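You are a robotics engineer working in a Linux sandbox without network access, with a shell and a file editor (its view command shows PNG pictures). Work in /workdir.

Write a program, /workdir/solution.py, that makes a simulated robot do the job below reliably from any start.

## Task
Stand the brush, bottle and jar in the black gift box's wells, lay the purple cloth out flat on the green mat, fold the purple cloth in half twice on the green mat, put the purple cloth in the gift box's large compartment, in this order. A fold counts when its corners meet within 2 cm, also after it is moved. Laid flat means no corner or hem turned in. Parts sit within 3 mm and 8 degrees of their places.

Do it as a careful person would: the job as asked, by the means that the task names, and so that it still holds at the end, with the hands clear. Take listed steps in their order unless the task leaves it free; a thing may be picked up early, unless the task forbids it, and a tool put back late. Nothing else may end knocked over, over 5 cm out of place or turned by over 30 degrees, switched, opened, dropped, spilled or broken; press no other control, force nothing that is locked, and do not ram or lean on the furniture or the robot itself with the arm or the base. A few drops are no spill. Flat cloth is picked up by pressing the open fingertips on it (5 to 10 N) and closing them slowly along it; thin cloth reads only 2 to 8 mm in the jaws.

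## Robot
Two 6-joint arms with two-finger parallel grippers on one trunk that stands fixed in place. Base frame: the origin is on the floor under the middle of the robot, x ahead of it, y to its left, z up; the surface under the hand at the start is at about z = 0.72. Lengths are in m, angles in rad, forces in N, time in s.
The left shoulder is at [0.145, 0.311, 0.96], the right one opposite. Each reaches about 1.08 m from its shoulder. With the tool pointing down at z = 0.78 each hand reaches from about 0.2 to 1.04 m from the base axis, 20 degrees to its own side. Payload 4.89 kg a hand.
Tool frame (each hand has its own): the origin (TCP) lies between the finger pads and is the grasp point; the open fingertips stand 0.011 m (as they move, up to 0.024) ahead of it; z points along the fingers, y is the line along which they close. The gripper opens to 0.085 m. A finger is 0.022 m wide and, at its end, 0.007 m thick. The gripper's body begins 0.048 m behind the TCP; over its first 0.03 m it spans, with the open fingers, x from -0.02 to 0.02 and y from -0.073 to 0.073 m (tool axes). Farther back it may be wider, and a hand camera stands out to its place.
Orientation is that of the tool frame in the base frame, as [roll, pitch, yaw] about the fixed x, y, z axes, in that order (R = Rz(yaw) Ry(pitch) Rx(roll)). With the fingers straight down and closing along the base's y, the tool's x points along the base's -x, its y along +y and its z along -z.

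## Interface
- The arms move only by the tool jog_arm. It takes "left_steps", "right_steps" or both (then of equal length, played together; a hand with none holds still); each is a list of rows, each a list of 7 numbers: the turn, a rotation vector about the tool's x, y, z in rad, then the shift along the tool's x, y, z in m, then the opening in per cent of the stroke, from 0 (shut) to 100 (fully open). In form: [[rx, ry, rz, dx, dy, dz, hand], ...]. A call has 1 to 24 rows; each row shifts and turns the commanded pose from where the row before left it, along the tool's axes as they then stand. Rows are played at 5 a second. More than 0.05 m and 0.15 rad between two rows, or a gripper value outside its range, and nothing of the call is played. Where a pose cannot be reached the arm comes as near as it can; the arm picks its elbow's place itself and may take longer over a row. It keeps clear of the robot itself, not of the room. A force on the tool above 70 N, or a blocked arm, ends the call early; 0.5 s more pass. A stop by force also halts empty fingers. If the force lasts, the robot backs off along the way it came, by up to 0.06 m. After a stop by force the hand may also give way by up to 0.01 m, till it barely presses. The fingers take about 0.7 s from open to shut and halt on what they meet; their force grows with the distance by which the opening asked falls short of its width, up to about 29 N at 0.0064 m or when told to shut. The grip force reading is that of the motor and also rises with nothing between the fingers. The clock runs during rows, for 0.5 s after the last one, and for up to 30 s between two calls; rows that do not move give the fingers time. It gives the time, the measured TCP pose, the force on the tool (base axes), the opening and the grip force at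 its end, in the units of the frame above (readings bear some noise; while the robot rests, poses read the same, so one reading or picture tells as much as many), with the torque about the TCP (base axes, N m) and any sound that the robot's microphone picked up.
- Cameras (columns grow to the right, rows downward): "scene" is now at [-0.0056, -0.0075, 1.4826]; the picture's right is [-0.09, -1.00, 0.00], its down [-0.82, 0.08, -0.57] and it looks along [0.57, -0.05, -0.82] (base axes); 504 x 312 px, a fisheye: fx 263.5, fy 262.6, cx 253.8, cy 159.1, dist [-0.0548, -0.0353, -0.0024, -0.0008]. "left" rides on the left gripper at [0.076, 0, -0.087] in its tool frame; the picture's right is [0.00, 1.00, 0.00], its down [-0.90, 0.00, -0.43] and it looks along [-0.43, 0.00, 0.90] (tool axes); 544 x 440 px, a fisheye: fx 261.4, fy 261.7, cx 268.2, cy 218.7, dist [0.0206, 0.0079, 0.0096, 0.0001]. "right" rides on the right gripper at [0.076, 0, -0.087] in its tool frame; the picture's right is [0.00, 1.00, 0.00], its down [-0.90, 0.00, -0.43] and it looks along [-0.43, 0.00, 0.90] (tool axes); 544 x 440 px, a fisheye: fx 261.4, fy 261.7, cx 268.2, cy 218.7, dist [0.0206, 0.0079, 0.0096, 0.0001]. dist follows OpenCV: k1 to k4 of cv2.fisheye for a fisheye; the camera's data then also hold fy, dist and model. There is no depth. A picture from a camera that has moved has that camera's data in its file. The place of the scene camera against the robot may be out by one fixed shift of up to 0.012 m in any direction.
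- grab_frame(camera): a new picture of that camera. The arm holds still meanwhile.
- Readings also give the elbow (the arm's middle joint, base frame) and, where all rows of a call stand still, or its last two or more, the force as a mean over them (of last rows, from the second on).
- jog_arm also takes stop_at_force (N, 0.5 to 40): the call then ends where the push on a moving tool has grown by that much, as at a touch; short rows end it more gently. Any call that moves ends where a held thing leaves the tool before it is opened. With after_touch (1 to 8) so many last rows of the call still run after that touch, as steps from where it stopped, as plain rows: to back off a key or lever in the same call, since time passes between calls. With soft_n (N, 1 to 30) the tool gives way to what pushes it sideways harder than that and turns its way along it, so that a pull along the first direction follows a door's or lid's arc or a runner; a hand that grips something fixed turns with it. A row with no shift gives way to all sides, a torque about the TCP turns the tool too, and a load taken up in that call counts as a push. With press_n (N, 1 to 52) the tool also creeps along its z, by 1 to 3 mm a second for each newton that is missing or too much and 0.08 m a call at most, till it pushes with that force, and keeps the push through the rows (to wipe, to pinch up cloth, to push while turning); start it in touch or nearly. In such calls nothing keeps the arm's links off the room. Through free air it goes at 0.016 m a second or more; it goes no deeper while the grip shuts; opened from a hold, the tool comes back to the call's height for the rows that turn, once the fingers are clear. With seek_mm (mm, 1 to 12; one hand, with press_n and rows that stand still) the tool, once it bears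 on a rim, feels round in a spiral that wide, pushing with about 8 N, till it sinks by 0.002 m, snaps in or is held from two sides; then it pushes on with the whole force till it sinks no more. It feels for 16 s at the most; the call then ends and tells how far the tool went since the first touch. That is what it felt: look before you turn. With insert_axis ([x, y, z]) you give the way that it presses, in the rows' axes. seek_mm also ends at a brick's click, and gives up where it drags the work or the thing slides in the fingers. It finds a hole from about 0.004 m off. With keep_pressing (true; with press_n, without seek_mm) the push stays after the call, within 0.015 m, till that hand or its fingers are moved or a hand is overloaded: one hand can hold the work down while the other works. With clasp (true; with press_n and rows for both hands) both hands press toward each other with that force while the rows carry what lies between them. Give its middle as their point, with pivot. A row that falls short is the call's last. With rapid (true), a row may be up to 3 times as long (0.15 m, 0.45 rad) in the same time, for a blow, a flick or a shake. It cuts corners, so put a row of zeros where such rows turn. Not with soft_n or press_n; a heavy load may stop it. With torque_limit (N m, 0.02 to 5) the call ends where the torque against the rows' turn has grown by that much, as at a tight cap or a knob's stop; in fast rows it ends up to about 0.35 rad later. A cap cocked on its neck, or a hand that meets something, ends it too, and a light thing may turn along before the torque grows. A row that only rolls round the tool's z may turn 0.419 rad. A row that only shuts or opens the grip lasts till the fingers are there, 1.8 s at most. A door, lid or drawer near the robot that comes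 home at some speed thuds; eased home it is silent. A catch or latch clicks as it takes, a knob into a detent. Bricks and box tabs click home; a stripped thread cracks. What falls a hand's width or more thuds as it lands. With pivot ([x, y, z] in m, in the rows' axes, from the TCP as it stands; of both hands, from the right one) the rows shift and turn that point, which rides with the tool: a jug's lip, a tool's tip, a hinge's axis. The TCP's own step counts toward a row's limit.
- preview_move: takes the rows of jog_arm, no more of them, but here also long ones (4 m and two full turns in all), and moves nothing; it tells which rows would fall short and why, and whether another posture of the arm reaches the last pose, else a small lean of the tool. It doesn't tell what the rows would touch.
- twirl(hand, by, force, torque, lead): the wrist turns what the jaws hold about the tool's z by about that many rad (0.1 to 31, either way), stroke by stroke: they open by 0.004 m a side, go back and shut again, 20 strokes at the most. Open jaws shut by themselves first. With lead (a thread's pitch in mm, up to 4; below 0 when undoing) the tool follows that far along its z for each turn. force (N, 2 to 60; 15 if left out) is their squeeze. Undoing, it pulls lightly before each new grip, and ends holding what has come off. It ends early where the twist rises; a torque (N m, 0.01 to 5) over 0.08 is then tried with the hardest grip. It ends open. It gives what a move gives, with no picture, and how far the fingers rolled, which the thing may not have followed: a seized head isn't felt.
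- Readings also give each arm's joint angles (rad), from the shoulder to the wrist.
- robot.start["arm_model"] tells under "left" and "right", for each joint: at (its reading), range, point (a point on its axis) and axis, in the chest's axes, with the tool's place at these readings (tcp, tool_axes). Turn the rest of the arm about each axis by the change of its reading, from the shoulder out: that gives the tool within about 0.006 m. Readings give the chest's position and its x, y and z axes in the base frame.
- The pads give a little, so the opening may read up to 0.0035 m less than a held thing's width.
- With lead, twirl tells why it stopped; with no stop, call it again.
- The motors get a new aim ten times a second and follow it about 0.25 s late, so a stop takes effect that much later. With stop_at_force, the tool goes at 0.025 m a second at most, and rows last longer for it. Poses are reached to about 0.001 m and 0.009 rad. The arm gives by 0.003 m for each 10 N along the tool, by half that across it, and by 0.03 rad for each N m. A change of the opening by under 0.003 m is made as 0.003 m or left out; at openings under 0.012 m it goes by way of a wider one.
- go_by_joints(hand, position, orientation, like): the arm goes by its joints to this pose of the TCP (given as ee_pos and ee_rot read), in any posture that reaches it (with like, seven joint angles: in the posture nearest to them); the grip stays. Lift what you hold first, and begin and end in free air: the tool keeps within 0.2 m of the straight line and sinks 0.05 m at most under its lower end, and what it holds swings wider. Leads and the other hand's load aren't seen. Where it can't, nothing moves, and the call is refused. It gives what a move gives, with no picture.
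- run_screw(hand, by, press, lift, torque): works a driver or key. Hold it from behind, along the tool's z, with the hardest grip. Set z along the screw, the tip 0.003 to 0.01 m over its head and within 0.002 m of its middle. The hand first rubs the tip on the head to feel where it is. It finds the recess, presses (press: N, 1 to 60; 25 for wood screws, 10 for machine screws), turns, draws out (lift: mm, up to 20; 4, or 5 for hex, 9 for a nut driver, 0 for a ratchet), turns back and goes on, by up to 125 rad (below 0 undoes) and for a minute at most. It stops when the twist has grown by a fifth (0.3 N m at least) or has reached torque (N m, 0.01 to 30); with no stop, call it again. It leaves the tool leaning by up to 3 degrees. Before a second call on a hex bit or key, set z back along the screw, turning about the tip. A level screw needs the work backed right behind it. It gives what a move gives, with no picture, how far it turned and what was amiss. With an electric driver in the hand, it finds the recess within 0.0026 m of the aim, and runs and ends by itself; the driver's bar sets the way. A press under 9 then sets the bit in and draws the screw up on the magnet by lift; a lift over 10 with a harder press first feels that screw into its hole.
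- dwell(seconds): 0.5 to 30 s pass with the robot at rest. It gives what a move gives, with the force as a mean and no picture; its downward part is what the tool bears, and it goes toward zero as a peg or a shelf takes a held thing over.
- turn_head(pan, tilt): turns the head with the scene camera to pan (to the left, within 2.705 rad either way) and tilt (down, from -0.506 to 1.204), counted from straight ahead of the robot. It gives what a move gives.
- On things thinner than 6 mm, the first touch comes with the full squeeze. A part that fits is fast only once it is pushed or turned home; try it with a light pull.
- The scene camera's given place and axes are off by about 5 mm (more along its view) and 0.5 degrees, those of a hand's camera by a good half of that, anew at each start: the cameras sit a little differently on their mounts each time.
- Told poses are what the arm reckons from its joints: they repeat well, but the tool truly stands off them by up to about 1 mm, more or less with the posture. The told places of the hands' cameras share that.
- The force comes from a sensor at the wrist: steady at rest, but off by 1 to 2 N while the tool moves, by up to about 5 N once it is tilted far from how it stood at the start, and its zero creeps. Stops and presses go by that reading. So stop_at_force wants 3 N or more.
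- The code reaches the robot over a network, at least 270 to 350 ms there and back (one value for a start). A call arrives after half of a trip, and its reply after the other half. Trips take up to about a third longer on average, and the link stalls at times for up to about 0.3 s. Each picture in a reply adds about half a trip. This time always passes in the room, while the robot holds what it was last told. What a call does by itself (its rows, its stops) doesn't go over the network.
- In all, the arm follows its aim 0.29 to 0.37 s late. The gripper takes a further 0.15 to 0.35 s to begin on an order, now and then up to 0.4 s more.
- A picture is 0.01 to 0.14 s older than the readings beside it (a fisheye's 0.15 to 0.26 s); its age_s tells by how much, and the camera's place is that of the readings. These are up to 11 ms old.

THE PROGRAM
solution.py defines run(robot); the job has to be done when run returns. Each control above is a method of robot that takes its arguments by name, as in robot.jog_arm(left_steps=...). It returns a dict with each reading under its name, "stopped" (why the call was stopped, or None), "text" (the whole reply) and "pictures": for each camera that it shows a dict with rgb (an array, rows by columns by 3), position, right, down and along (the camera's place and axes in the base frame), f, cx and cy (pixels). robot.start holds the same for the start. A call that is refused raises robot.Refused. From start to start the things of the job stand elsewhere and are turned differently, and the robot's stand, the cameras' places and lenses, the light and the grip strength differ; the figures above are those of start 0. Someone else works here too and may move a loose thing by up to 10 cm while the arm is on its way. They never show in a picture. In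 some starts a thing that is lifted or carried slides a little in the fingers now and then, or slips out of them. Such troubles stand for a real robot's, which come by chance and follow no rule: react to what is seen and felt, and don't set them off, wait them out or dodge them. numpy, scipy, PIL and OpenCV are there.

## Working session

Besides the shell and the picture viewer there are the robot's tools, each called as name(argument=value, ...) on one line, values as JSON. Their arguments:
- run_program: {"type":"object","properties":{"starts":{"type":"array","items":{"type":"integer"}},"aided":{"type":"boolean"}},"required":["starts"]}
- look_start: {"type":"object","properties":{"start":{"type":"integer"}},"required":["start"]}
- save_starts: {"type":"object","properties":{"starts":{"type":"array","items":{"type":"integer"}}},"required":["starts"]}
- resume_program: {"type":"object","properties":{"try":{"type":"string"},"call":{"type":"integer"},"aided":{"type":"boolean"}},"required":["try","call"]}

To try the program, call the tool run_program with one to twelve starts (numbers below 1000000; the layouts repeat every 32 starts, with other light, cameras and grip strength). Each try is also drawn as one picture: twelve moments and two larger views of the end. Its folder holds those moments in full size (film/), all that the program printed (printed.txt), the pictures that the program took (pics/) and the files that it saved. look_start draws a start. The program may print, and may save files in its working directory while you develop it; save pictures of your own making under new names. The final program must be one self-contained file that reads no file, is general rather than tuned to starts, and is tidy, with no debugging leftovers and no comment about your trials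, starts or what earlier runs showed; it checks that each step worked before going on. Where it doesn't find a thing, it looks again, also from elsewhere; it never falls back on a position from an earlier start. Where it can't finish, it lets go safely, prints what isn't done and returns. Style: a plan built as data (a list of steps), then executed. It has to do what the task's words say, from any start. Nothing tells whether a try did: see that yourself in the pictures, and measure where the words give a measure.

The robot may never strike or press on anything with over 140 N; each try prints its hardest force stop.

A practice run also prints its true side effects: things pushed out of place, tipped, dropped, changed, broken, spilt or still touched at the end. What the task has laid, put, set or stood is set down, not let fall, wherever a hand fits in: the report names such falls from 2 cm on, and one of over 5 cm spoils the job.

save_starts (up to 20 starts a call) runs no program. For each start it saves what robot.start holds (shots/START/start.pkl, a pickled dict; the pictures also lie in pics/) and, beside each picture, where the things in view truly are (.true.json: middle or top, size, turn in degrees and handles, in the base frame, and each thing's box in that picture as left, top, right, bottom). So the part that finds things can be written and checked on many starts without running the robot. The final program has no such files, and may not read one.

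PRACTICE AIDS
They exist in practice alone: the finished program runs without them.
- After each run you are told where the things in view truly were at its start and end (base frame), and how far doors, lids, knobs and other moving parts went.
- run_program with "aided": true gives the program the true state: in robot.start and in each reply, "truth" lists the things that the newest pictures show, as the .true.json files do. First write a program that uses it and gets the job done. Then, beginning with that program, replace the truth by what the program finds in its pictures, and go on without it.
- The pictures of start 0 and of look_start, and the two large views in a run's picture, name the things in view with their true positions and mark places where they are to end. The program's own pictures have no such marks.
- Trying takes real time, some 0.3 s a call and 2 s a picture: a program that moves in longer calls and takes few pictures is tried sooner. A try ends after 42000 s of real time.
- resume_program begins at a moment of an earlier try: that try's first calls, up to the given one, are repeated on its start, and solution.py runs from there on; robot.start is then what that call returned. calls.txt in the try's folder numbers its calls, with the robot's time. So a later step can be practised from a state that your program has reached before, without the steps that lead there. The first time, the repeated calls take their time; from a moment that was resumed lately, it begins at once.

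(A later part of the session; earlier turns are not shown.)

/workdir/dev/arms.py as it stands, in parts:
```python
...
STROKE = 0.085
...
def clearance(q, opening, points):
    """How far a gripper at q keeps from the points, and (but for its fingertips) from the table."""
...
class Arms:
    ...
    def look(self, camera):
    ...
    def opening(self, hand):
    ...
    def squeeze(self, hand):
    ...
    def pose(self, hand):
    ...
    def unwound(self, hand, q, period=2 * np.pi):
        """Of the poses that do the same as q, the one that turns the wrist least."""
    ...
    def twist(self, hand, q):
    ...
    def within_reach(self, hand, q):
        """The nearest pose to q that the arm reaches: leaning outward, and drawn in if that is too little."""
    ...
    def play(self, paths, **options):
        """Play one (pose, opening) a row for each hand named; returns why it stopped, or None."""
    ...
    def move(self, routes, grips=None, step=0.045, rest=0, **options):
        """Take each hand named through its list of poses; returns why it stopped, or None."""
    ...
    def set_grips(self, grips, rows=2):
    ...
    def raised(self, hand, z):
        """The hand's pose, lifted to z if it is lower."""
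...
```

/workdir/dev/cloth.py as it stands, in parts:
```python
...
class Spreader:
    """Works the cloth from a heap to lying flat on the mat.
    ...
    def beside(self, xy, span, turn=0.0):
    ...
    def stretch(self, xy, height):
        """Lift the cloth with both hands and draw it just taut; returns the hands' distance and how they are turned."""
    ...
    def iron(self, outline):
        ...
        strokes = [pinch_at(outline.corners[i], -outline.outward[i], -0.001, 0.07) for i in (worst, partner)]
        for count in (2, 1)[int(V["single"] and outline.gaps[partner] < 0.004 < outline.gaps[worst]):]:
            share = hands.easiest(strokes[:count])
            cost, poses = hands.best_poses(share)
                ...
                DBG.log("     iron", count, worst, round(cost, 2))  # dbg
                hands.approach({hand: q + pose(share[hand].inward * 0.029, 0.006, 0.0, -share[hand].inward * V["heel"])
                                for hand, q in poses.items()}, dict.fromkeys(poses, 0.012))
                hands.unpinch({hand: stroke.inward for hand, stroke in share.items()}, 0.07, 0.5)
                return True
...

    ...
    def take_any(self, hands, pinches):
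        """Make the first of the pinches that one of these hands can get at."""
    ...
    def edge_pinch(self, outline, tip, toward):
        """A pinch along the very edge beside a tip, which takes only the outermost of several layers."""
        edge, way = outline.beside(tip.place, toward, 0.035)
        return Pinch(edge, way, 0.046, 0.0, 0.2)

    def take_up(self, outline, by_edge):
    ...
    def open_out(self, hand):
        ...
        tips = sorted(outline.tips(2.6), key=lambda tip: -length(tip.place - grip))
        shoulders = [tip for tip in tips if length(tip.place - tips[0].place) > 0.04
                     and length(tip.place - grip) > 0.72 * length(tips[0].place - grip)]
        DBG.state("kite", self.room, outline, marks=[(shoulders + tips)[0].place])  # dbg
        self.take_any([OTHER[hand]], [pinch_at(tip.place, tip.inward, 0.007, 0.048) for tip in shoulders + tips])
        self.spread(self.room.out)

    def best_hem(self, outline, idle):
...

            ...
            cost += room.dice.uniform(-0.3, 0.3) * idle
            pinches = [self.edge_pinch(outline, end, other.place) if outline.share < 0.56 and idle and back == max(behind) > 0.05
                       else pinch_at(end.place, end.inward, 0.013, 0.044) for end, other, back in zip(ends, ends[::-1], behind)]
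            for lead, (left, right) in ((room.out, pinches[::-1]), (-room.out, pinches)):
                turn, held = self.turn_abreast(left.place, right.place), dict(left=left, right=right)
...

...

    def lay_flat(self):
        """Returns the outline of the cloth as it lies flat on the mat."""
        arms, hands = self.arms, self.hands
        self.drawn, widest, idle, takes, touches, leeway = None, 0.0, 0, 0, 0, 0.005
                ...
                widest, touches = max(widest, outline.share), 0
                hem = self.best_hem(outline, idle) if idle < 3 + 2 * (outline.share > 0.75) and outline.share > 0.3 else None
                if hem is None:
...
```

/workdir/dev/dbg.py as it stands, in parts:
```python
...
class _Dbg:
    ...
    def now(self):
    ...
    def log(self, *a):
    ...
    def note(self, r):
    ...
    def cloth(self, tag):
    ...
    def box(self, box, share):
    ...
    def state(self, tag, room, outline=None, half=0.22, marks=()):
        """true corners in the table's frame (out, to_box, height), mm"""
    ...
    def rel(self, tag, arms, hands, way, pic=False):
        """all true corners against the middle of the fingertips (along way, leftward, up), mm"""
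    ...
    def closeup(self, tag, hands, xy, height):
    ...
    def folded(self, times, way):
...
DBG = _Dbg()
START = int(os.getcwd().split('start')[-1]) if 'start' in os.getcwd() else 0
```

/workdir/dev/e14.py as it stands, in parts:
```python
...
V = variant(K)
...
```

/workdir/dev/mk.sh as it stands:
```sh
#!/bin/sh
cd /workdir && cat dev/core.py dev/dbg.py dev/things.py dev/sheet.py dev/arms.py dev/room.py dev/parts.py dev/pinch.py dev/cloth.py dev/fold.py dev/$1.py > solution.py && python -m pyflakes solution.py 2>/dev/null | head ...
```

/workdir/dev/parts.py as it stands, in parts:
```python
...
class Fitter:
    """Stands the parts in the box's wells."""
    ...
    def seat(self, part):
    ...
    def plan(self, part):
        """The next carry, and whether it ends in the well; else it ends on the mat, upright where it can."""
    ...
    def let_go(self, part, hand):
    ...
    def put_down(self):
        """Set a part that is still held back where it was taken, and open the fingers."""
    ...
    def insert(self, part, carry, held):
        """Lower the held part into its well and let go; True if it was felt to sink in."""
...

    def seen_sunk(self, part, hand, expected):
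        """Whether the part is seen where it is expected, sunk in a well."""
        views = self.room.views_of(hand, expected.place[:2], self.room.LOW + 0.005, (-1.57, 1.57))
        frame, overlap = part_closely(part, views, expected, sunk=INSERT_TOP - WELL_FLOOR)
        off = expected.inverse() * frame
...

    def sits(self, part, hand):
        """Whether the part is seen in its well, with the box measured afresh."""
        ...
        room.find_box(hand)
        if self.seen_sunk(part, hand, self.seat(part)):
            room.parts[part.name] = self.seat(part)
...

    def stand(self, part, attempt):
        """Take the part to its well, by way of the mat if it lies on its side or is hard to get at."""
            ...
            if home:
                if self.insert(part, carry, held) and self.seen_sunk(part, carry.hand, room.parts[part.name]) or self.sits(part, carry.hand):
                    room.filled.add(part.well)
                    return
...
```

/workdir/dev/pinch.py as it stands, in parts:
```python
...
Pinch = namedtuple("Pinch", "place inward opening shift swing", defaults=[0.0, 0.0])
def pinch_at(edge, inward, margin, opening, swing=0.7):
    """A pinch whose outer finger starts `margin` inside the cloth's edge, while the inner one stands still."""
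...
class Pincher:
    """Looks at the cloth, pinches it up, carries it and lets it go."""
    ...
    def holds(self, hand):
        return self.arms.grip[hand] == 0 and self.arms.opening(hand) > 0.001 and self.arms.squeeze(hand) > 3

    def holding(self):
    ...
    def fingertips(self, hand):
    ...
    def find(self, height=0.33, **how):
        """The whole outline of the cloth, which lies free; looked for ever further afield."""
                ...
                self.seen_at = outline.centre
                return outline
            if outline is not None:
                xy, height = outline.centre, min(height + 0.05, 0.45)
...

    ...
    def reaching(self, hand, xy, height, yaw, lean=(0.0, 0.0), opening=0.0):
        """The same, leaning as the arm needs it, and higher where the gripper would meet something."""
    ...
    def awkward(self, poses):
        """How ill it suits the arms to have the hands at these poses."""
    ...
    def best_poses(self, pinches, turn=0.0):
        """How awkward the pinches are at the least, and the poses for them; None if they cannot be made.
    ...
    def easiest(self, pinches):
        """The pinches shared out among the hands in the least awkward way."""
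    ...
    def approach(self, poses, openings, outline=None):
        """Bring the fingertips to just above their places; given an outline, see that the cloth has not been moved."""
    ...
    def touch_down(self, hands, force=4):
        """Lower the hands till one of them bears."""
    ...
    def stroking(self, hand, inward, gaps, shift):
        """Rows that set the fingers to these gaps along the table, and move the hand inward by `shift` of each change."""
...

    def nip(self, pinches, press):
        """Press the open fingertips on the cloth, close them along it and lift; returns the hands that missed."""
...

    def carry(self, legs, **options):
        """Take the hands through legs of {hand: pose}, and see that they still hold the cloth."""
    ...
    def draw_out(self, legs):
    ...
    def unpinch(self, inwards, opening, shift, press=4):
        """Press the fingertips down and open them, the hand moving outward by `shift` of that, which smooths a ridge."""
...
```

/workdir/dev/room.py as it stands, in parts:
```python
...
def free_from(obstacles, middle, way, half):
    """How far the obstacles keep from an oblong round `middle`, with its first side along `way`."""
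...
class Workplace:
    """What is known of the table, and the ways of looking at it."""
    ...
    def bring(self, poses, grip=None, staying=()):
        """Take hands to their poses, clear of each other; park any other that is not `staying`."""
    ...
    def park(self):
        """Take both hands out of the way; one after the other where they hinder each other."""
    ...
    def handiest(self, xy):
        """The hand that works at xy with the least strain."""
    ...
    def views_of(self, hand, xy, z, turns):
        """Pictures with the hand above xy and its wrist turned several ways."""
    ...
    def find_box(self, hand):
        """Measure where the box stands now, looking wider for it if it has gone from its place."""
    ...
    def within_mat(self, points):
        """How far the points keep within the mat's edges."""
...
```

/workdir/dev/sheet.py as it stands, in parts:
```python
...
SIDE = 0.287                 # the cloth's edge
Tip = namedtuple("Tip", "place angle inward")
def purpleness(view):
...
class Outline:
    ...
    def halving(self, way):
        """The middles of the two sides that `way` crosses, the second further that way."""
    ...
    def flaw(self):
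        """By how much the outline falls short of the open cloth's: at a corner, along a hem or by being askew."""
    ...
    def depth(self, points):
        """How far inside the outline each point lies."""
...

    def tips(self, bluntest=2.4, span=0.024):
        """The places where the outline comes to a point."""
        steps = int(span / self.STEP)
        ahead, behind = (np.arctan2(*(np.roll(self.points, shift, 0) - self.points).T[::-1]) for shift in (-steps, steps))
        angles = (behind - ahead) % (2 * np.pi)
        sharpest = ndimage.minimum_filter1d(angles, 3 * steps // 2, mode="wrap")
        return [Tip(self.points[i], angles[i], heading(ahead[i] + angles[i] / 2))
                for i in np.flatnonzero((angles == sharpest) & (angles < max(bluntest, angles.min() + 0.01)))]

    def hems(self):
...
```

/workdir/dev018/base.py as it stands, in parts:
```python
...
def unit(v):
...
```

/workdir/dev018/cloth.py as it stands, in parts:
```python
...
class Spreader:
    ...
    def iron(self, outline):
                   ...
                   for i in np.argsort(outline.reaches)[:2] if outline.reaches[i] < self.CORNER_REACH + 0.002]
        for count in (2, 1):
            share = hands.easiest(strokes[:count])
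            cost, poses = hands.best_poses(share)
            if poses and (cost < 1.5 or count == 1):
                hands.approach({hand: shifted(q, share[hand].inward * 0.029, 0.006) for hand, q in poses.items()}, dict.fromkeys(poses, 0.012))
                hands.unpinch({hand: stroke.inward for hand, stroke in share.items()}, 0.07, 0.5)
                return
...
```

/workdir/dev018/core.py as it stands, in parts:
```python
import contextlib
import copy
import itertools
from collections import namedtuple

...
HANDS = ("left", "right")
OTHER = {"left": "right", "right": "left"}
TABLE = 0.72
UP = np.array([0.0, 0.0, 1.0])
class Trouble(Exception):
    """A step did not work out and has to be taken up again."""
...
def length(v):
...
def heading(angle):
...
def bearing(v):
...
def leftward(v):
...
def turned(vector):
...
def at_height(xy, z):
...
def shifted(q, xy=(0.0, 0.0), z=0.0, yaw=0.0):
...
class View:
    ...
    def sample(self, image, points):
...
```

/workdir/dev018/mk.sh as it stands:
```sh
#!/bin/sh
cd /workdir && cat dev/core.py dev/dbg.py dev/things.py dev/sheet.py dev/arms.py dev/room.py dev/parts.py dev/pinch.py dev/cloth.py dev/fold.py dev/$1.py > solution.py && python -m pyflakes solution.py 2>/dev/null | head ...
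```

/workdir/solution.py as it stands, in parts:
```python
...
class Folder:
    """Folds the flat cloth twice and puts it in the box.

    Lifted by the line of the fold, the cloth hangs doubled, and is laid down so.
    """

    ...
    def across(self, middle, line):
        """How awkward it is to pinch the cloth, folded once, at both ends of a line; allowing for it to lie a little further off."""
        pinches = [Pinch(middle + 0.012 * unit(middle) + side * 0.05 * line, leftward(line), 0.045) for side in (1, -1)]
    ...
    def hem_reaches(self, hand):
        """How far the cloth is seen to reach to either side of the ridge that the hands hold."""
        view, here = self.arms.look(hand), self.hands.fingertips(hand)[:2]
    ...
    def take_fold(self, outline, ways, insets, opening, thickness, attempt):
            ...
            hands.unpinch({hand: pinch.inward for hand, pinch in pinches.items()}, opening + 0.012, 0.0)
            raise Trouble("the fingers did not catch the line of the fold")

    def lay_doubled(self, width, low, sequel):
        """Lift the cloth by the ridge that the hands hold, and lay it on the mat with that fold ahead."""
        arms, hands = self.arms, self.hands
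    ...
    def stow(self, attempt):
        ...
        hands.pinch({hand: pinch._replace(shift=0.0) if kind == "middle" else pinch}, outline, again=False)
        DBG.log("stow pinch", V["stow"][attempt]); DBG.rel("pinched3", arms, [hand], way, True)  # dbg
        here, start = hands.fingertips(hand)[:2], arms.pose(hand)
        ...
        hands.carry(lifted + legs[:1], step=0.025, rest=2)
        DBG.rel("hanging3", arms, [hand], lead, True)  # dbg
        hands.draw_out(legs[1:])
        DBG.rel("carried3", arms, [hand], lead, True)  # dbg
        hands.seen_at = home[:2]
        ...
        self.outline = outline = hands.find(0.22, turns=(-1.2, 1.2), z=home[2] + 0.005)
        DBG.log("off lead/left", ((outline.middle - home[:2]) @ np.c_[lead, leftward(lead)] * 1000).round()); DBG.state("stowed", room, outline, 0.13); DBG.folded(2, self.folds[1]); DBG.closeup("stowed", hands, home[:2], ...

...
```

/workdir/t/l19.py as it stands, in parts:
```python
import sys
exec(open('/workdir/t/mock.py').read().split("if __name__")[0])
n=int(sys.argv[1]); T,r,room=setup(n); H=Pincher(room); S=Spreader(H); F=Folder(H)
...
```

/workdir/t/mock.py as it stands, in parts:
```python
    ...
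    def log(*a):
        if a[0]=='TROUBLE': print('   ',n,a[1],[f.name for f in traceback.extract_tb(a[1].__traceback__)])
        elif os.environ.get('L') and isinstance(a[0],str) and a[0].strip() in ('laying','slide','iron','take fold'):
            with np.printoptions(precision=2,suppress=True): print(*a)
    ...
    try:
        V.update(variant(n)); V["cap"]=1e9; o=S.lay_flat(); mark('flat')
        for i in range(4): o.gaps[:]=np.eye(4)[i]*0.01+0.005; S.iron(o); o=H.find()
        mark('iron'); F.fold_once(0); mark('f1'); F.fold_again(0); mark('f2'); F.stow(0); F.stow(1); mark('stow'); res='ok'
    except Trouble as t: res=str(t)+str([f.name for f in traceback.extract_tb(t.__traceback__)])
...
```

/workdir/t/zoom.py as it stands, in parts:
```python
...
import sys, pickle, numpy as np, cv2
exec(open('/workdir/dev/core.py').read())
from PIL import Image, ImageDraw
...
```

```bash
cd /workdir && mkdir -p dev019 && cp dev/{core,things,sheet,arms,room,parts,pinch,cloth,fold,dbg,e14}.py dev019/ && python - <<'EOF'
import re
def sub(path, old, new, count=1):
    s=open(path).read(); assert s.count(old)>=1, (path, old[:60]); open(path,'w').write(s.replace(old,new,count))

# ---- sheet
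sub('dev/sheet.py','''    def tips(self, bluntest=2.4, span=0.024):
        """The places where the outline comes to a point."""
        steps = int(span / self.STEP)
        ahead, behind = (np.arctan2(*(np.roll(self.points, shift, 0) - self.points).T[::-1]) for shift in (-steps, steps))
        angles = (behind - ahead) % (2 * np.pi)
        sharpest = ndimage.minimum_filter1d(angles, 3 * steps // 2, mode="wrap")
        return [Tip(self.points[i], angles[i], heading(ahead[i] + angles[i] / 2))
                for i in np.flatnonzero((angles == sharpest) & (angles < max(bluntest, angles.min() + 0.01)))]
''','''    def bends(self):
        """Every point of the outline, with the angle that it makes there."""
        ahead, behind = (np.arctan2(*(np.roll(self.points, shift, 0) - self.points).T[::-1]) for shift in (-12, 12))
        angles = (behind - ahead) % (2 * np.pi)
        return list(map(Tip, self.points, angles, heading(ahead + angles / 2).T))

    def tips(self, bluntest=2.4):
        """The places where the outline comes to a point."""
        bends = self.bends()
        angles = np.array([bend.angle for bend in bends])
        sharpest = ndimage.minimum_filter1d(angles, 18, mode="wrap")
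        return [bends[i] for i in np.flatnonzero((angles == sharpest) & (angles < max(bluntest, angles.min() + 0.01)))]

    def shoulders(self, grip):
        """Where cloth that trails from `grip` stands out most to either side of its tail, the wider side first."""
        rays = self.points - grip
        reach = np.linalg.norm(rays, axis=1)
        spread = (reach > 0.65 * reach.max()) * (rays @ leftward(unit(rays[reach.argmax()]))) / reach
        return [self.bends()[i] for i in sorted((spread.argmax(), spread.argmin()), key=lambda i: -abs(spread[i]))]
''')

# ---- pinch
sub('dev/pinch.py','''        return self.arms.grip[hand] == 0 and self.arms.opening(hand) > 0.001 and self.arms.squeeze(hand) > 3
''','''        return self.arms.grip[hand] == 0 and self.arms.opening(hand) > 0.0012
''')
s=open('dev/pinch.py').read()
a=s.index('    def nip(self'); b=s.index('    def carry(self')
s=s[:a]+'''    def close_fingers(self, pinches, by, rise=0.0, **options):
        """Close the fingers along the cloth till they are nearer `by` so much than they were set down, or shut."""
        spans = {hand: (min(self.arms.opening(hand), pinch.opening), max(pinch.opening - by, 0.0)) for hand, pinch in pinches.items()}
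        count = max(int(np.ceil(np.ptp(span) / 0.0055)) for span in spans.values())
        shares = np.concatenate([np.zeros(2 if rise else 4), np.linspace(0, 1, count + 1), np.ones(3)])
        rows = {hand: self.stroking(hand, pinch.inward, np.interp(shares, (0, 1), spans[hand]), pinch.shift / pinch.opening)
                for hand, pinch in pinches.items()}
        return self.arms.play({hand: [(shifted(q, z=rise), gap) for q, gap in rows[hand]] for hand in rows}, **options)

    def nip(self, pinches, press, gather):
        """Press the open fingertips on the cloth, close them along it and lift; returns the hands that missed.

        Having pushed `gather` of the cloth up into a ridge, the fingers ease off, so that they take no more.
        """
        arms = self.arms
        self.touch_down(pinches)
        if gather and self.close_fingers(pinches, gather, press_n=press):
            self.close_fingers(pinches, gather, press_n=press)
        DBG.log("     press", gather, [(hand, arms.readings[hand + "_force"], round(float(self.fingertips(hand)[2] - TABLE), 4), arms.opening(hand)) for hand in pinches])  # dbg
        if gather < STROKE:
            self.close_fingers(pinches, STROKE, 0.002)
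            DBG.log("     shut", [(hand, arms.readings[hand + "_force"], round(float(self.fingertips(hand)[2] - TABLE), 4), arms.opening(hand)) for hand in pinches])  # dbg
        with contextlib.suppress(Slip):
            arms.move({hand: [shifted(arms.pose(hand), z=0.015)] for hand in pinches}, step=0.008, rest=1)
        DBG.log("     nip", [(hand, arms.pose(hand)[3:].round(2).tolist(), arms.opening(hand), arms.squeeze(hand)) for hand in pinches])  # dbg
        return [hand for hand in pinches if not self.holds(hand)]

    def pinch(self, pinches, outline=None, turn=0.0, press=7, gather=STROKE):
        """Take hold of the cloth. With an outline, that is done exactly there; else a hand that misses has a wider try."""
        arms, poses = self.arms, self.best_poses(pinches, turn)[1]
        if poses is None:
            raise Trouble("there is no room to pinch the purple cloth")
        self.approach(poses, {hand: pinches[hand].opening for hand in poses}, outline)
        missed = self.nip(pinches, press, gather)
        if missed and outline is None:
            wider = {hand: pinches[hand]._replace(opening=pinches[hand].opening + 0.012, shift=pinches[hand].shift * 1.25) for hand in missed}
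            arms.set_grips({hand: wider[hand].opening for hand in missed})
            arms.move({hand: [shifted(poses[hand], pinch.shift / 4 * pinch.inward, 0.016)] for hand, pinch in wider.items()}, rest=1)
            missed = self.nip(wider, press + 2, gather)
        elif missed:
            self.unpinch({hand: pinch.inward for hand, pinch in pinches.items()}, 0.055, 0.0)
        if missed:
            raise Trouble("the fingers missed the purple cloth")

'''+s[b:]
open('dev/pinch.py','w').write(s)

# ---- cloth
sub('dev/cloth.py','''        for count in (2, 1)[int(V["single"] and outline.gaps[partner] < 0.004 < outline.gaps[worst]):]:
''','''        for count in (2, 1):
''')
sub('dev/cloth.py','''                hands.approach({hand: q + pose(share[hand].inward * 0.029, 0.006, 0.0, -share[hand].inward * V["heel"])
                                for hand, q in poses.items()}, dict.fromkeys(poses, 0.012))
''','''                hands.approach({hand: shifted(q, share[hand].inward * 0.029, 0.006) for hand, q in poses.items()}, dict.fromkeys(poses, 0.012))
''')
sub('dev/cloth.py','''        edge, way = outline.beside(tip.place, toward, 0.035)
        return Pinch(edge, way, 0.046, 0.0, 0.2)
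''','''        edge, way = outline.beside(tip.place, toward, 0.037)
        inward = max(leftward(way), -leftward(way), key=lambda side: outline.depth([edge + 0.01 * side])[0])
        return Pinch(edge + 0.004 * inward, way, 0.04, 0.0, 0.2)
''')
sub('dev/cloth.py','''        shoulders = [tip for tip in tips if length(tip.place - tips[0].place) > 0.04
                     and length(tip.place - grip) > 0.72 * length(tips[0].place - grip)]
        DBG.state("kite", self.room, outline, marks=[(shoulders + tips)[0].place])  # dbg
        self.take_any([OTHER[hand]], [pinch_at(tip.place, tip.inward, 0.007, 0.048) for tip in shoulders + tips])
''','''        pinches = [pinch_at(tip.place, tip.inward, 0.007, 0.048) for tip in tips]
        if length(tips[0].place - grip) > SIDE + 0.005:
            pinches[:0] = [self.edge_pinch(outline, tip, grip) if V["edge"] else pinch_at(tip.place, tip.inward, 0.003, 0.04) for tip in outline.shoulders(grip)]
        DBG.state("kite", self.room, outline, marks=[pinches[0].place]); DBG.log("     kite length", round(length(tips[0].place - grip), 3))  # dbg
        self.take_any([OTHER[hand]], pinches)
''')
sub('dev/cloth.py','''            pinches = [self.edge_pinch(outline, end, other.place) if outline.share < 0.56 and idle and back == max(behind) > 0.05
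                       else pinch_at(end.place, end.inward, 0.013, 0.044) for end, other, back in zip(ends, ends[::-1], behind)]
''','''            pinches = [pinch_at(end.place, end.inward, *((0.013, 0.044) if outline.share > 0.8 else (0.009, 0.04))) for end in ends]
            if outline.share < 0.58 and max(behind) > 0.05:
                apex = np.argmax(behind)
                pinches[apex] = self.edge_pinch(outline, ends[apex], ends[1 - apex].place)
                cost -= 8 * (abs(unit(ends[0].place - ends[1].place) @ self.drawn) - 0.7).clip(-0.1, 0.1)
''')
sub('dev/cloth.py','''if idle < 3 + 2 * (outline.share > 0.75) and''','''if idle < 1 + (outline.share > 0.56) + 3 * (outline.share > 0.7) and''')
sub('dev/cloth.py','''    def lay_flat(self):
        """Returns the outline of the cloth as it lies flat on the mat."""
''','''    def lay_flat(self, attempt):
''')
sub('dev/cloth.py','''                        return outline
                    touches''','''                        return
                    touches''')
EOF
sed -n '/def ends_on_mat/,+3p' dev/cloth.py; grep -n "heel\|single" -r t/*.py | head; for s in 0 3 4 9 20 23 31; do python t/flat.py 019 | grep "^$s "; done
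```

```text
    def ends_on_mat(self, lead):
        """Whether there is table enough before the mat to draw the cloth onto it that way."""
        return self.room.middle * (lead @ self.room.out) < 0

t/v3.py:16:    print(f'{s:>2} box',round(sc,2),be(b1),round(q1,2),'single',(b2.place-b1.place)[:2]*1000,round(q2,2),end=' | ')
0 P18 K39 s271 H43 s229 H73 s216 R96(17) i2 R96(13) i2 R98(4) FLAT@253 !fingclot F1:4/4 !fingfold F1:4/2 !armsway F1:4/6 !fingfold F1:4/10 !armsway !upup
3 P20 K46 s289 H50 s216 R93(27) slide R95(13) slide R97(8) slide R97(8) i2 R98(5) FLAT@250 F1:17/4 !fingfold F1:17/4 !fingfold F1:17/4 !fingfold F1:18/4 F2:27 F2:128
4 P21 K30 s204 H44 s221 H93 s215 R97(11) slide R100(8) i2 R97(17) i2 R97(6) FLAT@256 F1:10/8 !fingfold F1:13/6 !fingfold F1:16/5 !fingfold F1:17/6 F2:84 F2:71 !isclot
9 P18 K28 s149 P45 K36 s237 H54 s194 H85 s231 H85 !fingclot H81 s202 R94(15) slide R97(20) i2 R98(5) FLAT@423 F1:11/5 F2:13 F2:20
20 P19 K42 s302 H72 s211 R96(14) slide R99(7) i2 R99(6) i2 R100(5) FLAT@242 F1:9/3 !fingfold F1:10/2 !fingfold F1:10/4 F2:55 F2:60 F2:104
23 P18 K31 s271 H44 s244 P44 K38 s228 H69 s220 R98(11) H98 s218 R100(5) i1 R99(4) slide R100(4) FLAT@385 F1:8/4 !fingfold F1:24/4 !fingfold F1:25/8 !fingfold F1:23/9 !isclot !upup
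31 P19 K35 s228 H38 s303 H45 s218 R99(4) slide R99(4) FLAT@222 F1:8/14 F2:26 F2:43 F2:65
```

```bash
cd /workdir && cat > dev/fold.py <<'EOF'

# ---------------------------------------------------------------- folding and stowing the cloth

class Spoilt(Trouble):
    """The cloth is out of shape, and has to be laid out afresh."""


class Folder:
    """Folds the flat cloth twice and puts it in the box.

    Lifted by a ridge on the line of the fold, the cloth hangs doubled, and is laid down so.
    """

    HANG = 0.128             # how far the cloth hangs below the fingers that hold its fold
    RUN = 0.03               # how far its hems are drawn along as it is laid down

    def __init__(self, hands):
        self.hands, self.room, self.arms = hands, hands.room, hands.arms
        self.folds = []          # the sides of the cloth on which its folds lie
        self.outline = None

    def second_fold_cost(self, middle, line):
        """How awkward it is to pinch the cloth, folded once, at both ends of a line; allowing for it to lie a little further off."""
        pinches = [Pinch(middle + 0.012 * unit(middle) + side * 0.05 * line, leftward(line), 0.045) for side in (1, -1)]
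        left, right = sorted(pinches, key=lambda pinch: -pinch.place @ leftward(unit(middle)))
        return np.clip(self.hands.best_poses(dict(left=left, right=right))[0] - 0.65, 0, 9)

    def stowing_cost(self, middle, spine):
        """How awkward it is to take the cloth, folded twice, by its spine."""
        return min(self.hands.best_poses({self.room.box_hand: Pinch(middle + 0.055 * spine, spine, 0.04)})[0], 3.0)

    def warping(self, poses, lead):
        """How much the arms would have to tip a ridge that is held at these poses."""
        leans = [self.arms.within_reach(hand, q)[4:] - q[4:] for hand, q in poses.items()]
        return sum(4 * abs(lean @ leftward(lead)) + max(lean @ lead, 0) for lean in leans)

    def best_laying(self, poses, width, sequel):
        """The cost of laying the held cloth down, the hands' last poses, the way to lead it and where its middle is to lie."""
        room, hands, options = self.room, self.hands, []
        between, obstacles = np.mean([q[:2] for q in poses.values()], 0), room.obstacles()
        spots = [room.spot(*offset) for offset in itertools.product(np.linspace(-0.12, 0.12, 9), repeat=2)]
        for turn, side in itertools.product(np.linspace(-np.pi / 2, np.pi / 2, 9), (1, -1)):
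            spin = turned(UP * turn)[:2, :2]
            lead = side * spin @ leftward(unit(poses["left"][:2] - between))
            corners = np.array([a * SIDE / 4 * lead + b * width / 2 * leftward(lead) for a in (1, -1) for b in (1, -1)])
            for spot in spots:
                inside = room.within_mat(spot + corners)
                free = free_from(obstacles, spot - lead * self.RUN / 2, lead, (SIDE / 4 + 0.02 + self.RUN / 2, width / 2))
                if inside > 0.01:
                    options.append((25 * max(0.035 - inside, 0) + 40 * max(0.03 - free, 0) + 0.3 * abs(turn)
                                    + 0.5 * length(spot - room.HANDY * room.out), turn, spin, lead, spot))
        best = (np.inf,)
        for cost, turn, spin, lead, spot in sorted(options, key=lambda each: each[0]):
            ends = {hand: pose(spot + lead * (self.HANG - SIDE / 4) + spin @ (q[:2] - between), q[2], q[3] + turn, spin @ q[4:])
                    for hand, q in poses.items()}
            starts = {hand: shifted(q, -lead * (self.HANG + self.RUN), self.HANG) for hand, q in ends.items()}
            for extra in (lambda: self.warping(ends, lead) + self.warping(starts, lead), lambda: hands.awkward(ends),
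                          lambda: 0.5 * hands.awkward(starts), lambda: sequel(spot, lead)):
                cost += extra() if cost < best[0] - 0.1 else 0.1
            if cost < best[0] - 0.1:
                best = (cost, ends, lead, spot)
        return best

    def hem_reaches(self, hand):
        """How far the cloth is seen to reach to either side of the ridge that the hands hold."""
        view, here = self.arms.look(hand), self.hands.fingertips(hand)[:2]
        inward, steps = unit(self.hands.fingertips(OTHER[hand])[:2] - here), np.arange(0.09, 0.175, 0.001)
        lines = here + np.arange(0, 0.045, 0.005)[:, None, None] * inward
        reaches = []
        for side in (1, -1):
            points = at_height(lines + side * steps[:, None] * leftward(inward), TABLE + 0.004)
            shown = view.shows(points)[:, 25:60].all(1)
            if shown.any():
                reaches.append(steps[0] + 0.001 * np.median((view.sample(purpleness(view), points) > 0).sum(1)[shown]))
        return reaches

    def fold_pinches(self, outline, way, insets, opening):
        """Pinches near both ends of the line that halves the cloth along `way`."""
        first, second = outline.halving(way)
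        line = unit(second - first)
        return self.hands.easiest([Pinch(place, leftward(line), opening) for place in (first + insets[0] * line, second - insets[1] * line)])

    def take_fold(self, outline, pinches, press, gather):
        hands = self.hands
        DBG.log("     take fold", pinches["left"].opening, press, gather, round(hands.best_poses(pinches)[0], 2))  # dbg
        hands.pinch(pinches, outline, press=press, gather=gather)
        reaches = np.array([reach for hand in HANDS for reach in self.hem_reaches(hand)])
        DBG.rel("pinched", self.arms, HANDS, pinches["left"].inward, True); DBG.log("     reaches", (reaches * 1000).round())  # dbg
        if reaches.min(initial=1) < self.HANG - 0.012 or reaches.max(initial=0) > self.HANG + 0.013:
            hands.unpinch({hand: pinch.inward for hand, pinch in pinches.items()}, 0.06, 0.0)
            raise Trouble("the fingers did not catch the line of the fold")

    def lay_doubled(self, width, low, sequel):
        """Lift the cloth by the ridge that the hands hold, and lay it on the mat with that fold ahead."""
        arms, hands, hang, run = self.arms, self.hands, self.HANG, self.RUN
        poses = {hand: pose(hands.fingertips(hand), TABLE + 0.028, arms.pose(hand)[3], arms.pose(hand)[4:]) for hand in HANDS}
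        cost, ends, lead, hands.seen_at = self.best_laying(poses, width, sequel)
        turn, legs = ends["left"][3] - poses["left"][3], []
        DBG.log("     laying", round(cost, 2), "turn", round(turn, 2), "lead", lead, "at", hands.seen_at)  # dbg
        between, goal = (np.mean([q[:2] for q in each.values()], 0) for each in (poses, ends))
        for share in np.linspace(0, 1, 2 + int(abs(turn) / 0.15)):
            spin, middle = turned(UP * turn * share)[:2, :2], between + share * (goal - lead * (hang + run + 0.02) - between)
            legs.append({hand: hands.reaching(hand, middle + spin @ (q[:2] - between), hang + 0.035, q[3] + share * turn, spin @ q[4:])
                         for hand, q in poses.items()})
        hands.carry(legs, step=0.025, rest=3)
        DBG.rel("hanging", arms, HANDS, lead, True)  # dbg
        path = [(hang + run, hang - 0.006), (0.9 * hang + 0.55 * run, 0.9 * hang), (0.6 * hang + 0.25 * run, 0.6 * hang),
                (0.048, 0.028), (0.022, low + 0.002), (0.0, low)]
        hands.carry(hands.legs({hand: q[:2] for hand, q in ends.items()}, {hand: q[3:] for hand, q in ends.items()}, lead, path), step=0.025)
        DBG.rel("carried", arms, HANDS, lead, True); DBG.log("       lean", [(arms.pose(hand)[4:] @ np.c_[lead, leftward(lead)]).round(2) for hand in HANDS], [hands.fingertips(hand).round(4) for hand in HANDS])  # dbg
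        self.folds = [turned(UP * turn)[:2, :2] @ fold for fold in self.folds] + [lead]

    def look_folded(self, z=TABLE):
        """The folded cloth's outline, and its size across its last fold and along it."""
        count = len(self.folds)
        self.outline = self.hands.find(0.32 - 0.06 * count, turns=(-1.2, 1.2), z=z + 0.0025 * count)
        DBG.state("folded%d" % count, self.room, self.outline, 0.23 - 0.05 * count); DBG.folded(count, self.folds[-1])  # dbg
        return [length(np.subtract(*self.outline.halving(way))) for way in (self.folds[-1], leftward(self.folds[-1]))]

    def fold_once(self, attempt):
        room, hands = self.room, self.hands
        self.folds, outline = [], hands.find()
        DBG.state("flat", room, outline, 0.18)  # dbg
        if outline.flaw() > 0.013 or room.within_mat(outline.points) < 0:
            raise Spoilt("the purple cloth no longer lies flat on the mat")

        def cost(pinches):
            cost, poses = hands.best_poses(pinches)
            return cost + (self.best_laying(poses, SIDE, self.second_fold_cost)[0] if poses else 0.0)
        options = [self.fold_pinches(outline, side, (0.02, 0.02), V["fold1"][0]) for side in np.diff(outline.corners[:3], axis=0)]
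        self.take_fold(outline, min(options, key=cost), *V["fold1"][1:])
        self.lay_doubled(SIDE, 0.004, self.second_fold_cost)
        hands.let_go(HANDS, 0.04, V["sweep"] * self.folds[0], 0.003)
        across, along = self.look_folded()
        if not (0.138 < across < 0.158 and 0.275 < along < 0.308):
            raise Spoilt("the first fold is askew")

    def fold_again(self, attempt):
        hands = self.hands
        if len(self.folds) != 1:
            raise Spoilt("the second fold was broken off")
        if attempt:
            self.look_folded()
        self.take_fold(self.outline, self.fold_pinches(self.outline, self.folds[0], (0.026, 0.02), V["fold2"][0]), *V["fold2"][1:])
        self.lay_doubled(SIDE / 2, 0.006, self.stowing_cost)
        hands.let_go(HANDS, 0.022, 0.004 * self.folds[1]) if V["stow"] != "ridge" else hands.let_go(HANDS, 0.04, 0.045 * self.folds[1], 0.003)
        across, along = self.look_folded()
        DBG.closeup("fold2", hands, self.outline.middle - 0.05 * sum(self.folds), 0.07)  # dbg

    def best_stowing(self, hand, hang, aside):
        """Where in the compartment the fingers that hold the spine are to end, the hand's yaw and lean there, and the turn."""
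        room, arms, hands = self.room, self.arms, self.hands
        home, start, obstacles, options = room.box(COMPARTMENT), arms.pose(hand), room.obstacles(), []
        for quarter in range(4):
            lead = heading(bearing(room.box.axes[:, 0]) + quarter * np.pi / 2)
            turn = bearing(lead) - bearing(self.folds[1])
            finish = home[:2] + (hang - 0.069) * lead + aside * leftward(lead)
            yaw, lean = arms.unwound(hand, pose(finish, TABLE, start[3] + turn))[3], turned(UP * turn)[:2, :2] @ start[4:]
            last, first = (hands.reaching(hand, finish - back * lead, height, yaw, lean) for back, height in ((0.0, 0.02), (0.18, 0.16)))
            cost = sum(length(q[4:]) + 2 * abs((q[4:] - lean) @ leftward(lead)) for q in (last, first)) + 0.2 * abs(yaw - start[3]) \
                + 2 * max(arms.twist(hand, last) - 2.5, 0) + 3 * (quarter == 2) + 100 * max(0.004 - clearance(shifted(last, 0.014 * lead), 0.02, obstacles), 0)
            options.append((cost, finish, np.append(yaw, lean), turn))
        DBG.log("     stowing", [round(float(each[0]), 2) for each in options])  # dbg
        return min(options, key=lambda each: each[0])[1:]

    def stow(self, attempt):
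        room, arms, hands = self.room, self.arms, self.hands
        hand = min(HANDS, key=lambda hand: max(arms.stretch(hand, pose(xy, TABLE + 0.05)) for xy in (room.box.place, self.outline.middle)))
        room.find_box(hand)
        if attempt:
            self.look_folded()
        hems, edge = self.outline.halving(self.folds[1])
        spine = self.folds[1] = unit(edge - hems)
        if V["stow"] == "ridge" or attempt:
            hands.pinch({hand: pinch_at(edge, -spine, 0.002, 0.044, 0.0)}, self.outline, press=10)
        else:
            hands.pinch({hand: Pinch(hems + (self.HANG + 0.012) * spine, -spine, 0.042, 0.018)}, self.outline, press=4, gather=STROKE * (V["stow"] == "pressed"))
        DBG.rel("pinched3", arms, [hand], spine, True)  # dbg
        here, start, home = hands.fingertips(hand)[:2], arms.pose(hand), room.box(COMPARTMENT)
        hang, floor = (here - hems) @ spine, home[2] - TABLE
        finish, holding, turn = self.best_stowing(hand, hang, (here - hems) @ leftward(spine))
        self.folds = [turned(UP * turn)[:2, :2] @ fold for fold in self.folds]
        lead, wall = self.folds[1], hang + 0.026
        path = [(wall + 0.03, hang + 0.11), (wall + 0.03, hang + 0.025), (wall - 0.015, hang), (wall - 0.05, 0.75 * hang),
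                (0.048, 0.032), (0.018, 0.012), (0.0, 0.007)]
        legs = hands.legs({hand: finish}, {hand: holding}, lead, [(back, floor + height) for back, height in path])
        lifted = hands.legs({hand: here}, {hand: start[3:]}, spine, [(0.3 * hang, 0.7 * hang), (0.5 * hang, hang + 0.02), (0.5 * hang, hang + 0.12)])
        hands.carry(lifted + legs[:1], step=0.025, rest=2)
        DBG.rel("hanging3", arms, [hand], lead, True)  # dbg
        hands.draw_out(legs[1:])
        DBG.rel("carried3", arms, [hand], lead, True)  # dbg
        hands.seen_at = home[:2]
        hands.let_go([hand], 0.02, 0.014 * lead, 0.004)
        self.look_folded(home[2])
        DBG.log("off lead/left", ((self.outline.middle - home[:2]) @ np.c_[lead, leftward(lead)] * 1000).round()); DBG.closeup("stowed", hands, self.outline.middle - 0.04 * sum(self.folds), 0.1)  # dbg
        self.hand = hand  # dbg
EOF
cat > dev/plan.py <<'EOF'

# ---------------------------------------------------------------- the plan

# `action` is told how often it has just failed. `put_down` frees the hands after a failure.
Step = namedtuple("Step", "aim action tries put_down")

LAY_OUT = "lay the purple cloth out flat on the green mat"


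def make_plan(room):
    fitter, hands = Fitter(room), Pincher(room)
    spreader, folder = Spreader(hands), Folder(hands)
    DBG.folder = folder  # dbg
    return [
        Step("find the green mat and the gift box", room.survey, 4, fitter.put_down),
        Step("calibrate the hands' cameras", room.calibrate, 4, fitter.put_down),
        *(Step(f"stand the {part.name} in its well", functools.partial(fitter.stand, part), 7, fitter.put_down) for part in PARTS),
        Step(LAY_OUT, spreader.lay_flat, 2, spreader.put_down),
        Step("fold the purple cloth in half", folder.fold_once, 4, spreader.put_down),
        Step("fold the purple cloth in half again", folder.fold_again, 4, spreader.put_down),
        Step("put the purple cloth in the large compartment", folder.stow, 4, spreader.put_down),
        Step("see that the parts still stand in their wells", fitter.review, 4, fitter.put_down),
    ]


def carry_out(plan, room):
    """Take the steps in order, going back to laying the cloth out when it is spoilt; returns the aims that were not reached."""
    aims, index, attempt, setbacks = [step.aim for step in plan], 0, 0, 0
    while index < len(plan):
        step = plan[index]
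        try:
            DBG.log("STEP", step.aim, attempt, "real", round(time.time() - DBG.t0))  # dbg
            if step.aim == LAY_OUT: V["cap"] = min(V["cap"], DBG.now() + V["budget"])  # dbg
            step.action(attempt)
            index, attempt = index + 1, 0
        except Trouble as trouble:
            print(f"{step.aim}: {trouble}")
            DBG.log("TROUBLE", trouble)  # dbg
            with contextlib.suppress(Trouble):
                step.put_down()
            if isinstance(trouble, Stuck):
                room.park()
            attempt += 1
            if isinstance(trouble, Spoilt) and setbacks < 6:
                index, attempt, setbacks = aims.index(LAY_OUT), 0, setbacks + 1
            elif isinstance(trouble, Spoilt) or attempt == step.tries:
                break
    return aims[index:]


def run(robot):
    room = Workplace(robot)
    DBG.arms = room.arms; DBG.note(robot.start)  # dbg
    undone = carry_out(make_plan(room), room)
    room.park()
    print("Not done: " + "; ".join(undone) if undone else "Done.")
EOF
python - <<'EOF'
def sub(path, old, new, count=1):
    s=open(path).read(); assert s.count(old)>=1, (path, old[:60]); open(path,'w').write(s.replace(old,new,count))
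sub('/workdir/dev/core.py','import copy\n','import copy\nimport functools\n')
s=open('/workdir/dev/parts.py').read()
s+='''
    def review(self, attempt):
        """Look at each part in its well once more, and stand it there again if it has come out."""
        room = self.room
        hand = room.handiest(self.seat(PARTS[0]).place[:2])
        views = room.find_box(hand)
        for part in PARTS:
            if not self.seen_sunk(part, views, room.parts.get(part.name, self.seat(part))) and not self.sits(part, hand):
                self.stand(part, attempt)
'''
s=s.replace('''    def seen_sunk(self, part, hand, expected):
        """Whether the part is seen where it is expected, sunk in a well."""
        views = self.room.views_of(hand, expected.place[:2], self.room.LOW + 0.005, (-1.57, 1.57))
''','''    def look_at(self, hand, frame):
        return self.room.views_of(hand, frame.place[:2], self.room.LOW + 0.005, (-1.57, 1.57))

    def seen_sunk(self, part, views, expected):
        """Whether the part is seen where it is expected, sunk in a well."""
''')
s=s.replace('''        if self.seen_sunk(part, hand, self.seat(part)):''','''        if self.seen_sunk(part, self.look_at(hand, self.seat(part)), self.seat(part)):''')
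s=s.replace('''                if self.insert(part, carry, held) and self.seen_sunk(part, carry.hand, room.parts[part.name]) or self.sits(part, carry.hand):
''','''                sunk, left_at = self.insert(part, carry, held), room.parts[part.name]
                if sunk and self.seen_sunk(part, self.look_at(carry.hand, left_at), left_at) or self.sits(part, carry.hand):
''')
s=s.replace("self.seen_sunk(part, views, room.parts.get(part.name, self.seat(part)))","self.seen_sunk(part, views, self.seat(part))")
open('/workdir/dev/parts.py','w').write(s)
EOF
cat > dev/e15.py <<'EOF'

ORDER = [0, 3, 4, 6, 9, 10, 16, 19, 20, 23, 25, 31]
K = ORDER.index(START % 32) if START % 32 in ORDER else 0


def variant(k):
    return dict(budget=560, cap=1e9, edge=k % 2, sweep=[0.045, 0.045, 0.02][k // 2 % 3],
                fold1=[(0.048, 7, 0.031), (0.04, 7, STROKE)][k // 3 % 2],
                fold2=[(0.048, 10, 0.029), (0.04, 10, STROKE), (0.043, 10, 0.029)][k % 3],
                stow=["free", "pressed", "free", "pressed", "ridge"][k % 5])


V = variant(K)


def probe(F, xy, way):
    hands, arms, hand = F.hands, F.arms, F.hand
    yaw = arms.unwound(hand, pose(xy, TABLE, bearing(way) + np.pi / 2), np.pi)[3]
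    q = hands.reaching(hand, xy, 0.035, yaw, opening=0.005)
    if length(arms.place(hand) - q[:3]) > 0.09:
        F.room.bring({hand: shifted(q, z=0.06)}, 0.005)
    arms.move({hand: [arms.raised(hand, q[2]), q]}, {hand: 0.005}, rest=1)
    hands.touch_down([hand], 3)
    z0 = hands.fingertips(hand)[2]
    arms.play({hand: [(arms.pose(hand), 0.005)] * 6}, press_n=5)
    DBG.log('     probe', ((xy - F.outline.middle) @ np.c_[F.folds[1], leftward(F.folds[1])] * 1000).round(), 'z', round((z0 - TABLE) * 1000, 1), round((hands.fingertips(hand)[2] - TABLE) * 1000, 1), arms.readings[hand + '_force'], 'lean', q[4:].round(2))
    arms.move({hand: [shifted(arms.pose(hand), z=0.025)]})


def afterwards(F):
    hands, arms, hand, room = F.hands, F.arms, F.hand, F.room
    z = room.box(COMPARTMENT)[2]
    hems, edge = F.outline.halving(F.folds[1]); spine = unit(edge - hems)
    stroke = Pinch(hems + 0.066 * spine, spine, 0.08)
    cost, poses = hands.best_poses({hand: stroke})
    DBG.log('smooth', cost)
    if poses:
        hands.approach({hand: shifted(poses[hand], spine * 0.034, 0.012)}, {hand: 0.012})
        hands.unpinch({hand: spine}, 0.08, 0.5)
        F.look_folded(z)
    o = F.outline; i = (o.outward @ sum(F.folds)).argmin(); way = -o.outward[i]
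    for d in (0.07, 0.026, 0.016):
        probe(F, o.corners[i] + d * way, way)
    F.look_folded(z)
    DBG.closeup("probed", hands, F.outline.middle - 0.04 * sum(F.folds), 0.1)


_run = run


def run(robot):
    DBG.log(V)
    try:
        _run(robot)
        if hasattr(DBG.folder, 'hand'):
            afterwards(DBG.folder)
    except (Trouble, SystemExit) as t:
        DBG.log('END', t)
    except Exception:
        DBG.log(traceback.format_exc()); print('crash')
    DBG.log('real', time.time() - DBG.t0)
EOF
sed -i 's#dev/fold.py dev/\$1.py#dev/fold.py dev/plan.py dev/$1.py#' dev/mk.sh && sh dev/mk.sh e15
python - <<'EOF'
s=open('/workdir/t/mock.py').read()
s=s.replace("o=S.lay_flat(); mark('flat')","S.lay_flat(0); o=H.find(); mark('flat')")
s=s.replace("F.stow(0); F.stow(1); mark('stow')","F.stow(0); mark('stow'); afterwards(F); mark('after')")
s=s.replace("'iron','take fold')","'iron','take fold','stowing','smooth')")
open('/workdir/t/mock.py','w').write(s)
EOF
L=1 timeout 560 python t/mock.py 0 3 4 19 2>&1 | cut -c1-250
```

```text
     slide [0.2  0.06] 0.0 0.0 0.0287999999999386
     iron 2 0 0.37
     iron 2 1 0.38
     iron 2 2 0.38
     iron 2 3 0.37
     take fold 0.048 7 0.031 0.38
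     laying 0.76 turn -0.39 lead [ 0.92 -0.38] at [ 0.7  -0.23]
     take fold 0.048 10 0.029 0.9
     laying 2.22 turn 0.0 lead [0.38 0.92] at [ 0.7  -0.17]
     stowing [0.08, 0.81, 4.43, 0.24]
smooth 0.07200869292829026
0 ok 0 t 359 flat 0.077 0.12 | iron 0.061 0.20 | f1 0.082 0.26 | f2 0.010 0.30 | stow 0.219 0.00 | after 0.224 0.00 short 0.0 work [ 0.54 -0.28] mat [ 0.76 -0.26] [ 0.73 -0.22] 27
     slide [0.18 0.06] 0.0 0.0 0.1151999999997615
     iron 2 0 0.35
     iron 2 1 0.51
     iron 2 2 0.51
     iron 2 3 0.35
     take fold 0.04 7 0.085 0.37
     laying 1.01 turn 0.0 lead [ 0. -1.] at [ 0.73 -0.25]
     take fold 0.048 10 0.029 0.7
     laying 1.02 turn 0.0 lead [1. 0.] at [ 0.67 -0.22]
     stowing [0.88, 0.86, 3.29, 0.02]
smooth 0.18925213601282315
3 ok 0 t 359 flat 0.079 0.24 | iron 0.061 0.32 | f1 0.013 0.19 | f2 0.041 0.16 | stow 0.273 0.00 | after 0.229 0.00 short 0.0 work [ 0.55 -0.33] mat [ 0.76 -0.31] [ 0.73 -0.27] 21
     iron 2 0 0.44
     iron 2 1 0.15
     iron 2 2 0.15
     iron 2 3 0.44
     take fold 0.04 7 0.085 0.16
     laying 0.19 turn 0.0 lead [-0.  1.] at [0.47 0.07]
     take fold 0.04 10 0.085 0.65
     laying 0.62 turn 0.0 lead [1. 0.] at [0.53 0.01]
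     stowing [0.32, 0.01, 4.52, 0.64]
smooth 0.23132318668142682
4 ok 0 t 303 flat 0.373 0.00 | iron 0.061 0.00 | f1 0.030 0.00 | f2 0.042 0.15 | stow 0.307 0.00 | after 0.418 0.00 short 0 work [0.5  0.05] mat [0.44 0.01] [ 0.47 -0.  ] 12
     iron 2 0 0.31
     iron 1 1 0.16
     iron 1 2 0.12
     iron 2 3 0.31
     take fold 0.048 7 0.031 0.71
     laying 2.9 turn 1.57 lead [0. 1.] at [ 0.78 -0.3 ]
     take fold 0.04 10 0.085 0.93
     laying 3.06 turn 0.0 lead [1. 0.] at [ 0.72 -0.27]
     stowing [1.03, 0.66, 3.31, 0.01]
smooth 0.1977025178058043
19 ok 0 t 342 flat 0.062 0.71 | iron 0.062 0.03 | f1 0.012 0.68 | f2 0.048 0.55 | stow 0.376 0.00 | after 0.378 0.00 short 0.003 work [ 0.57 -0.44] mat [ 0.81 -0.36] [ 0.76 -0.37] 43
```

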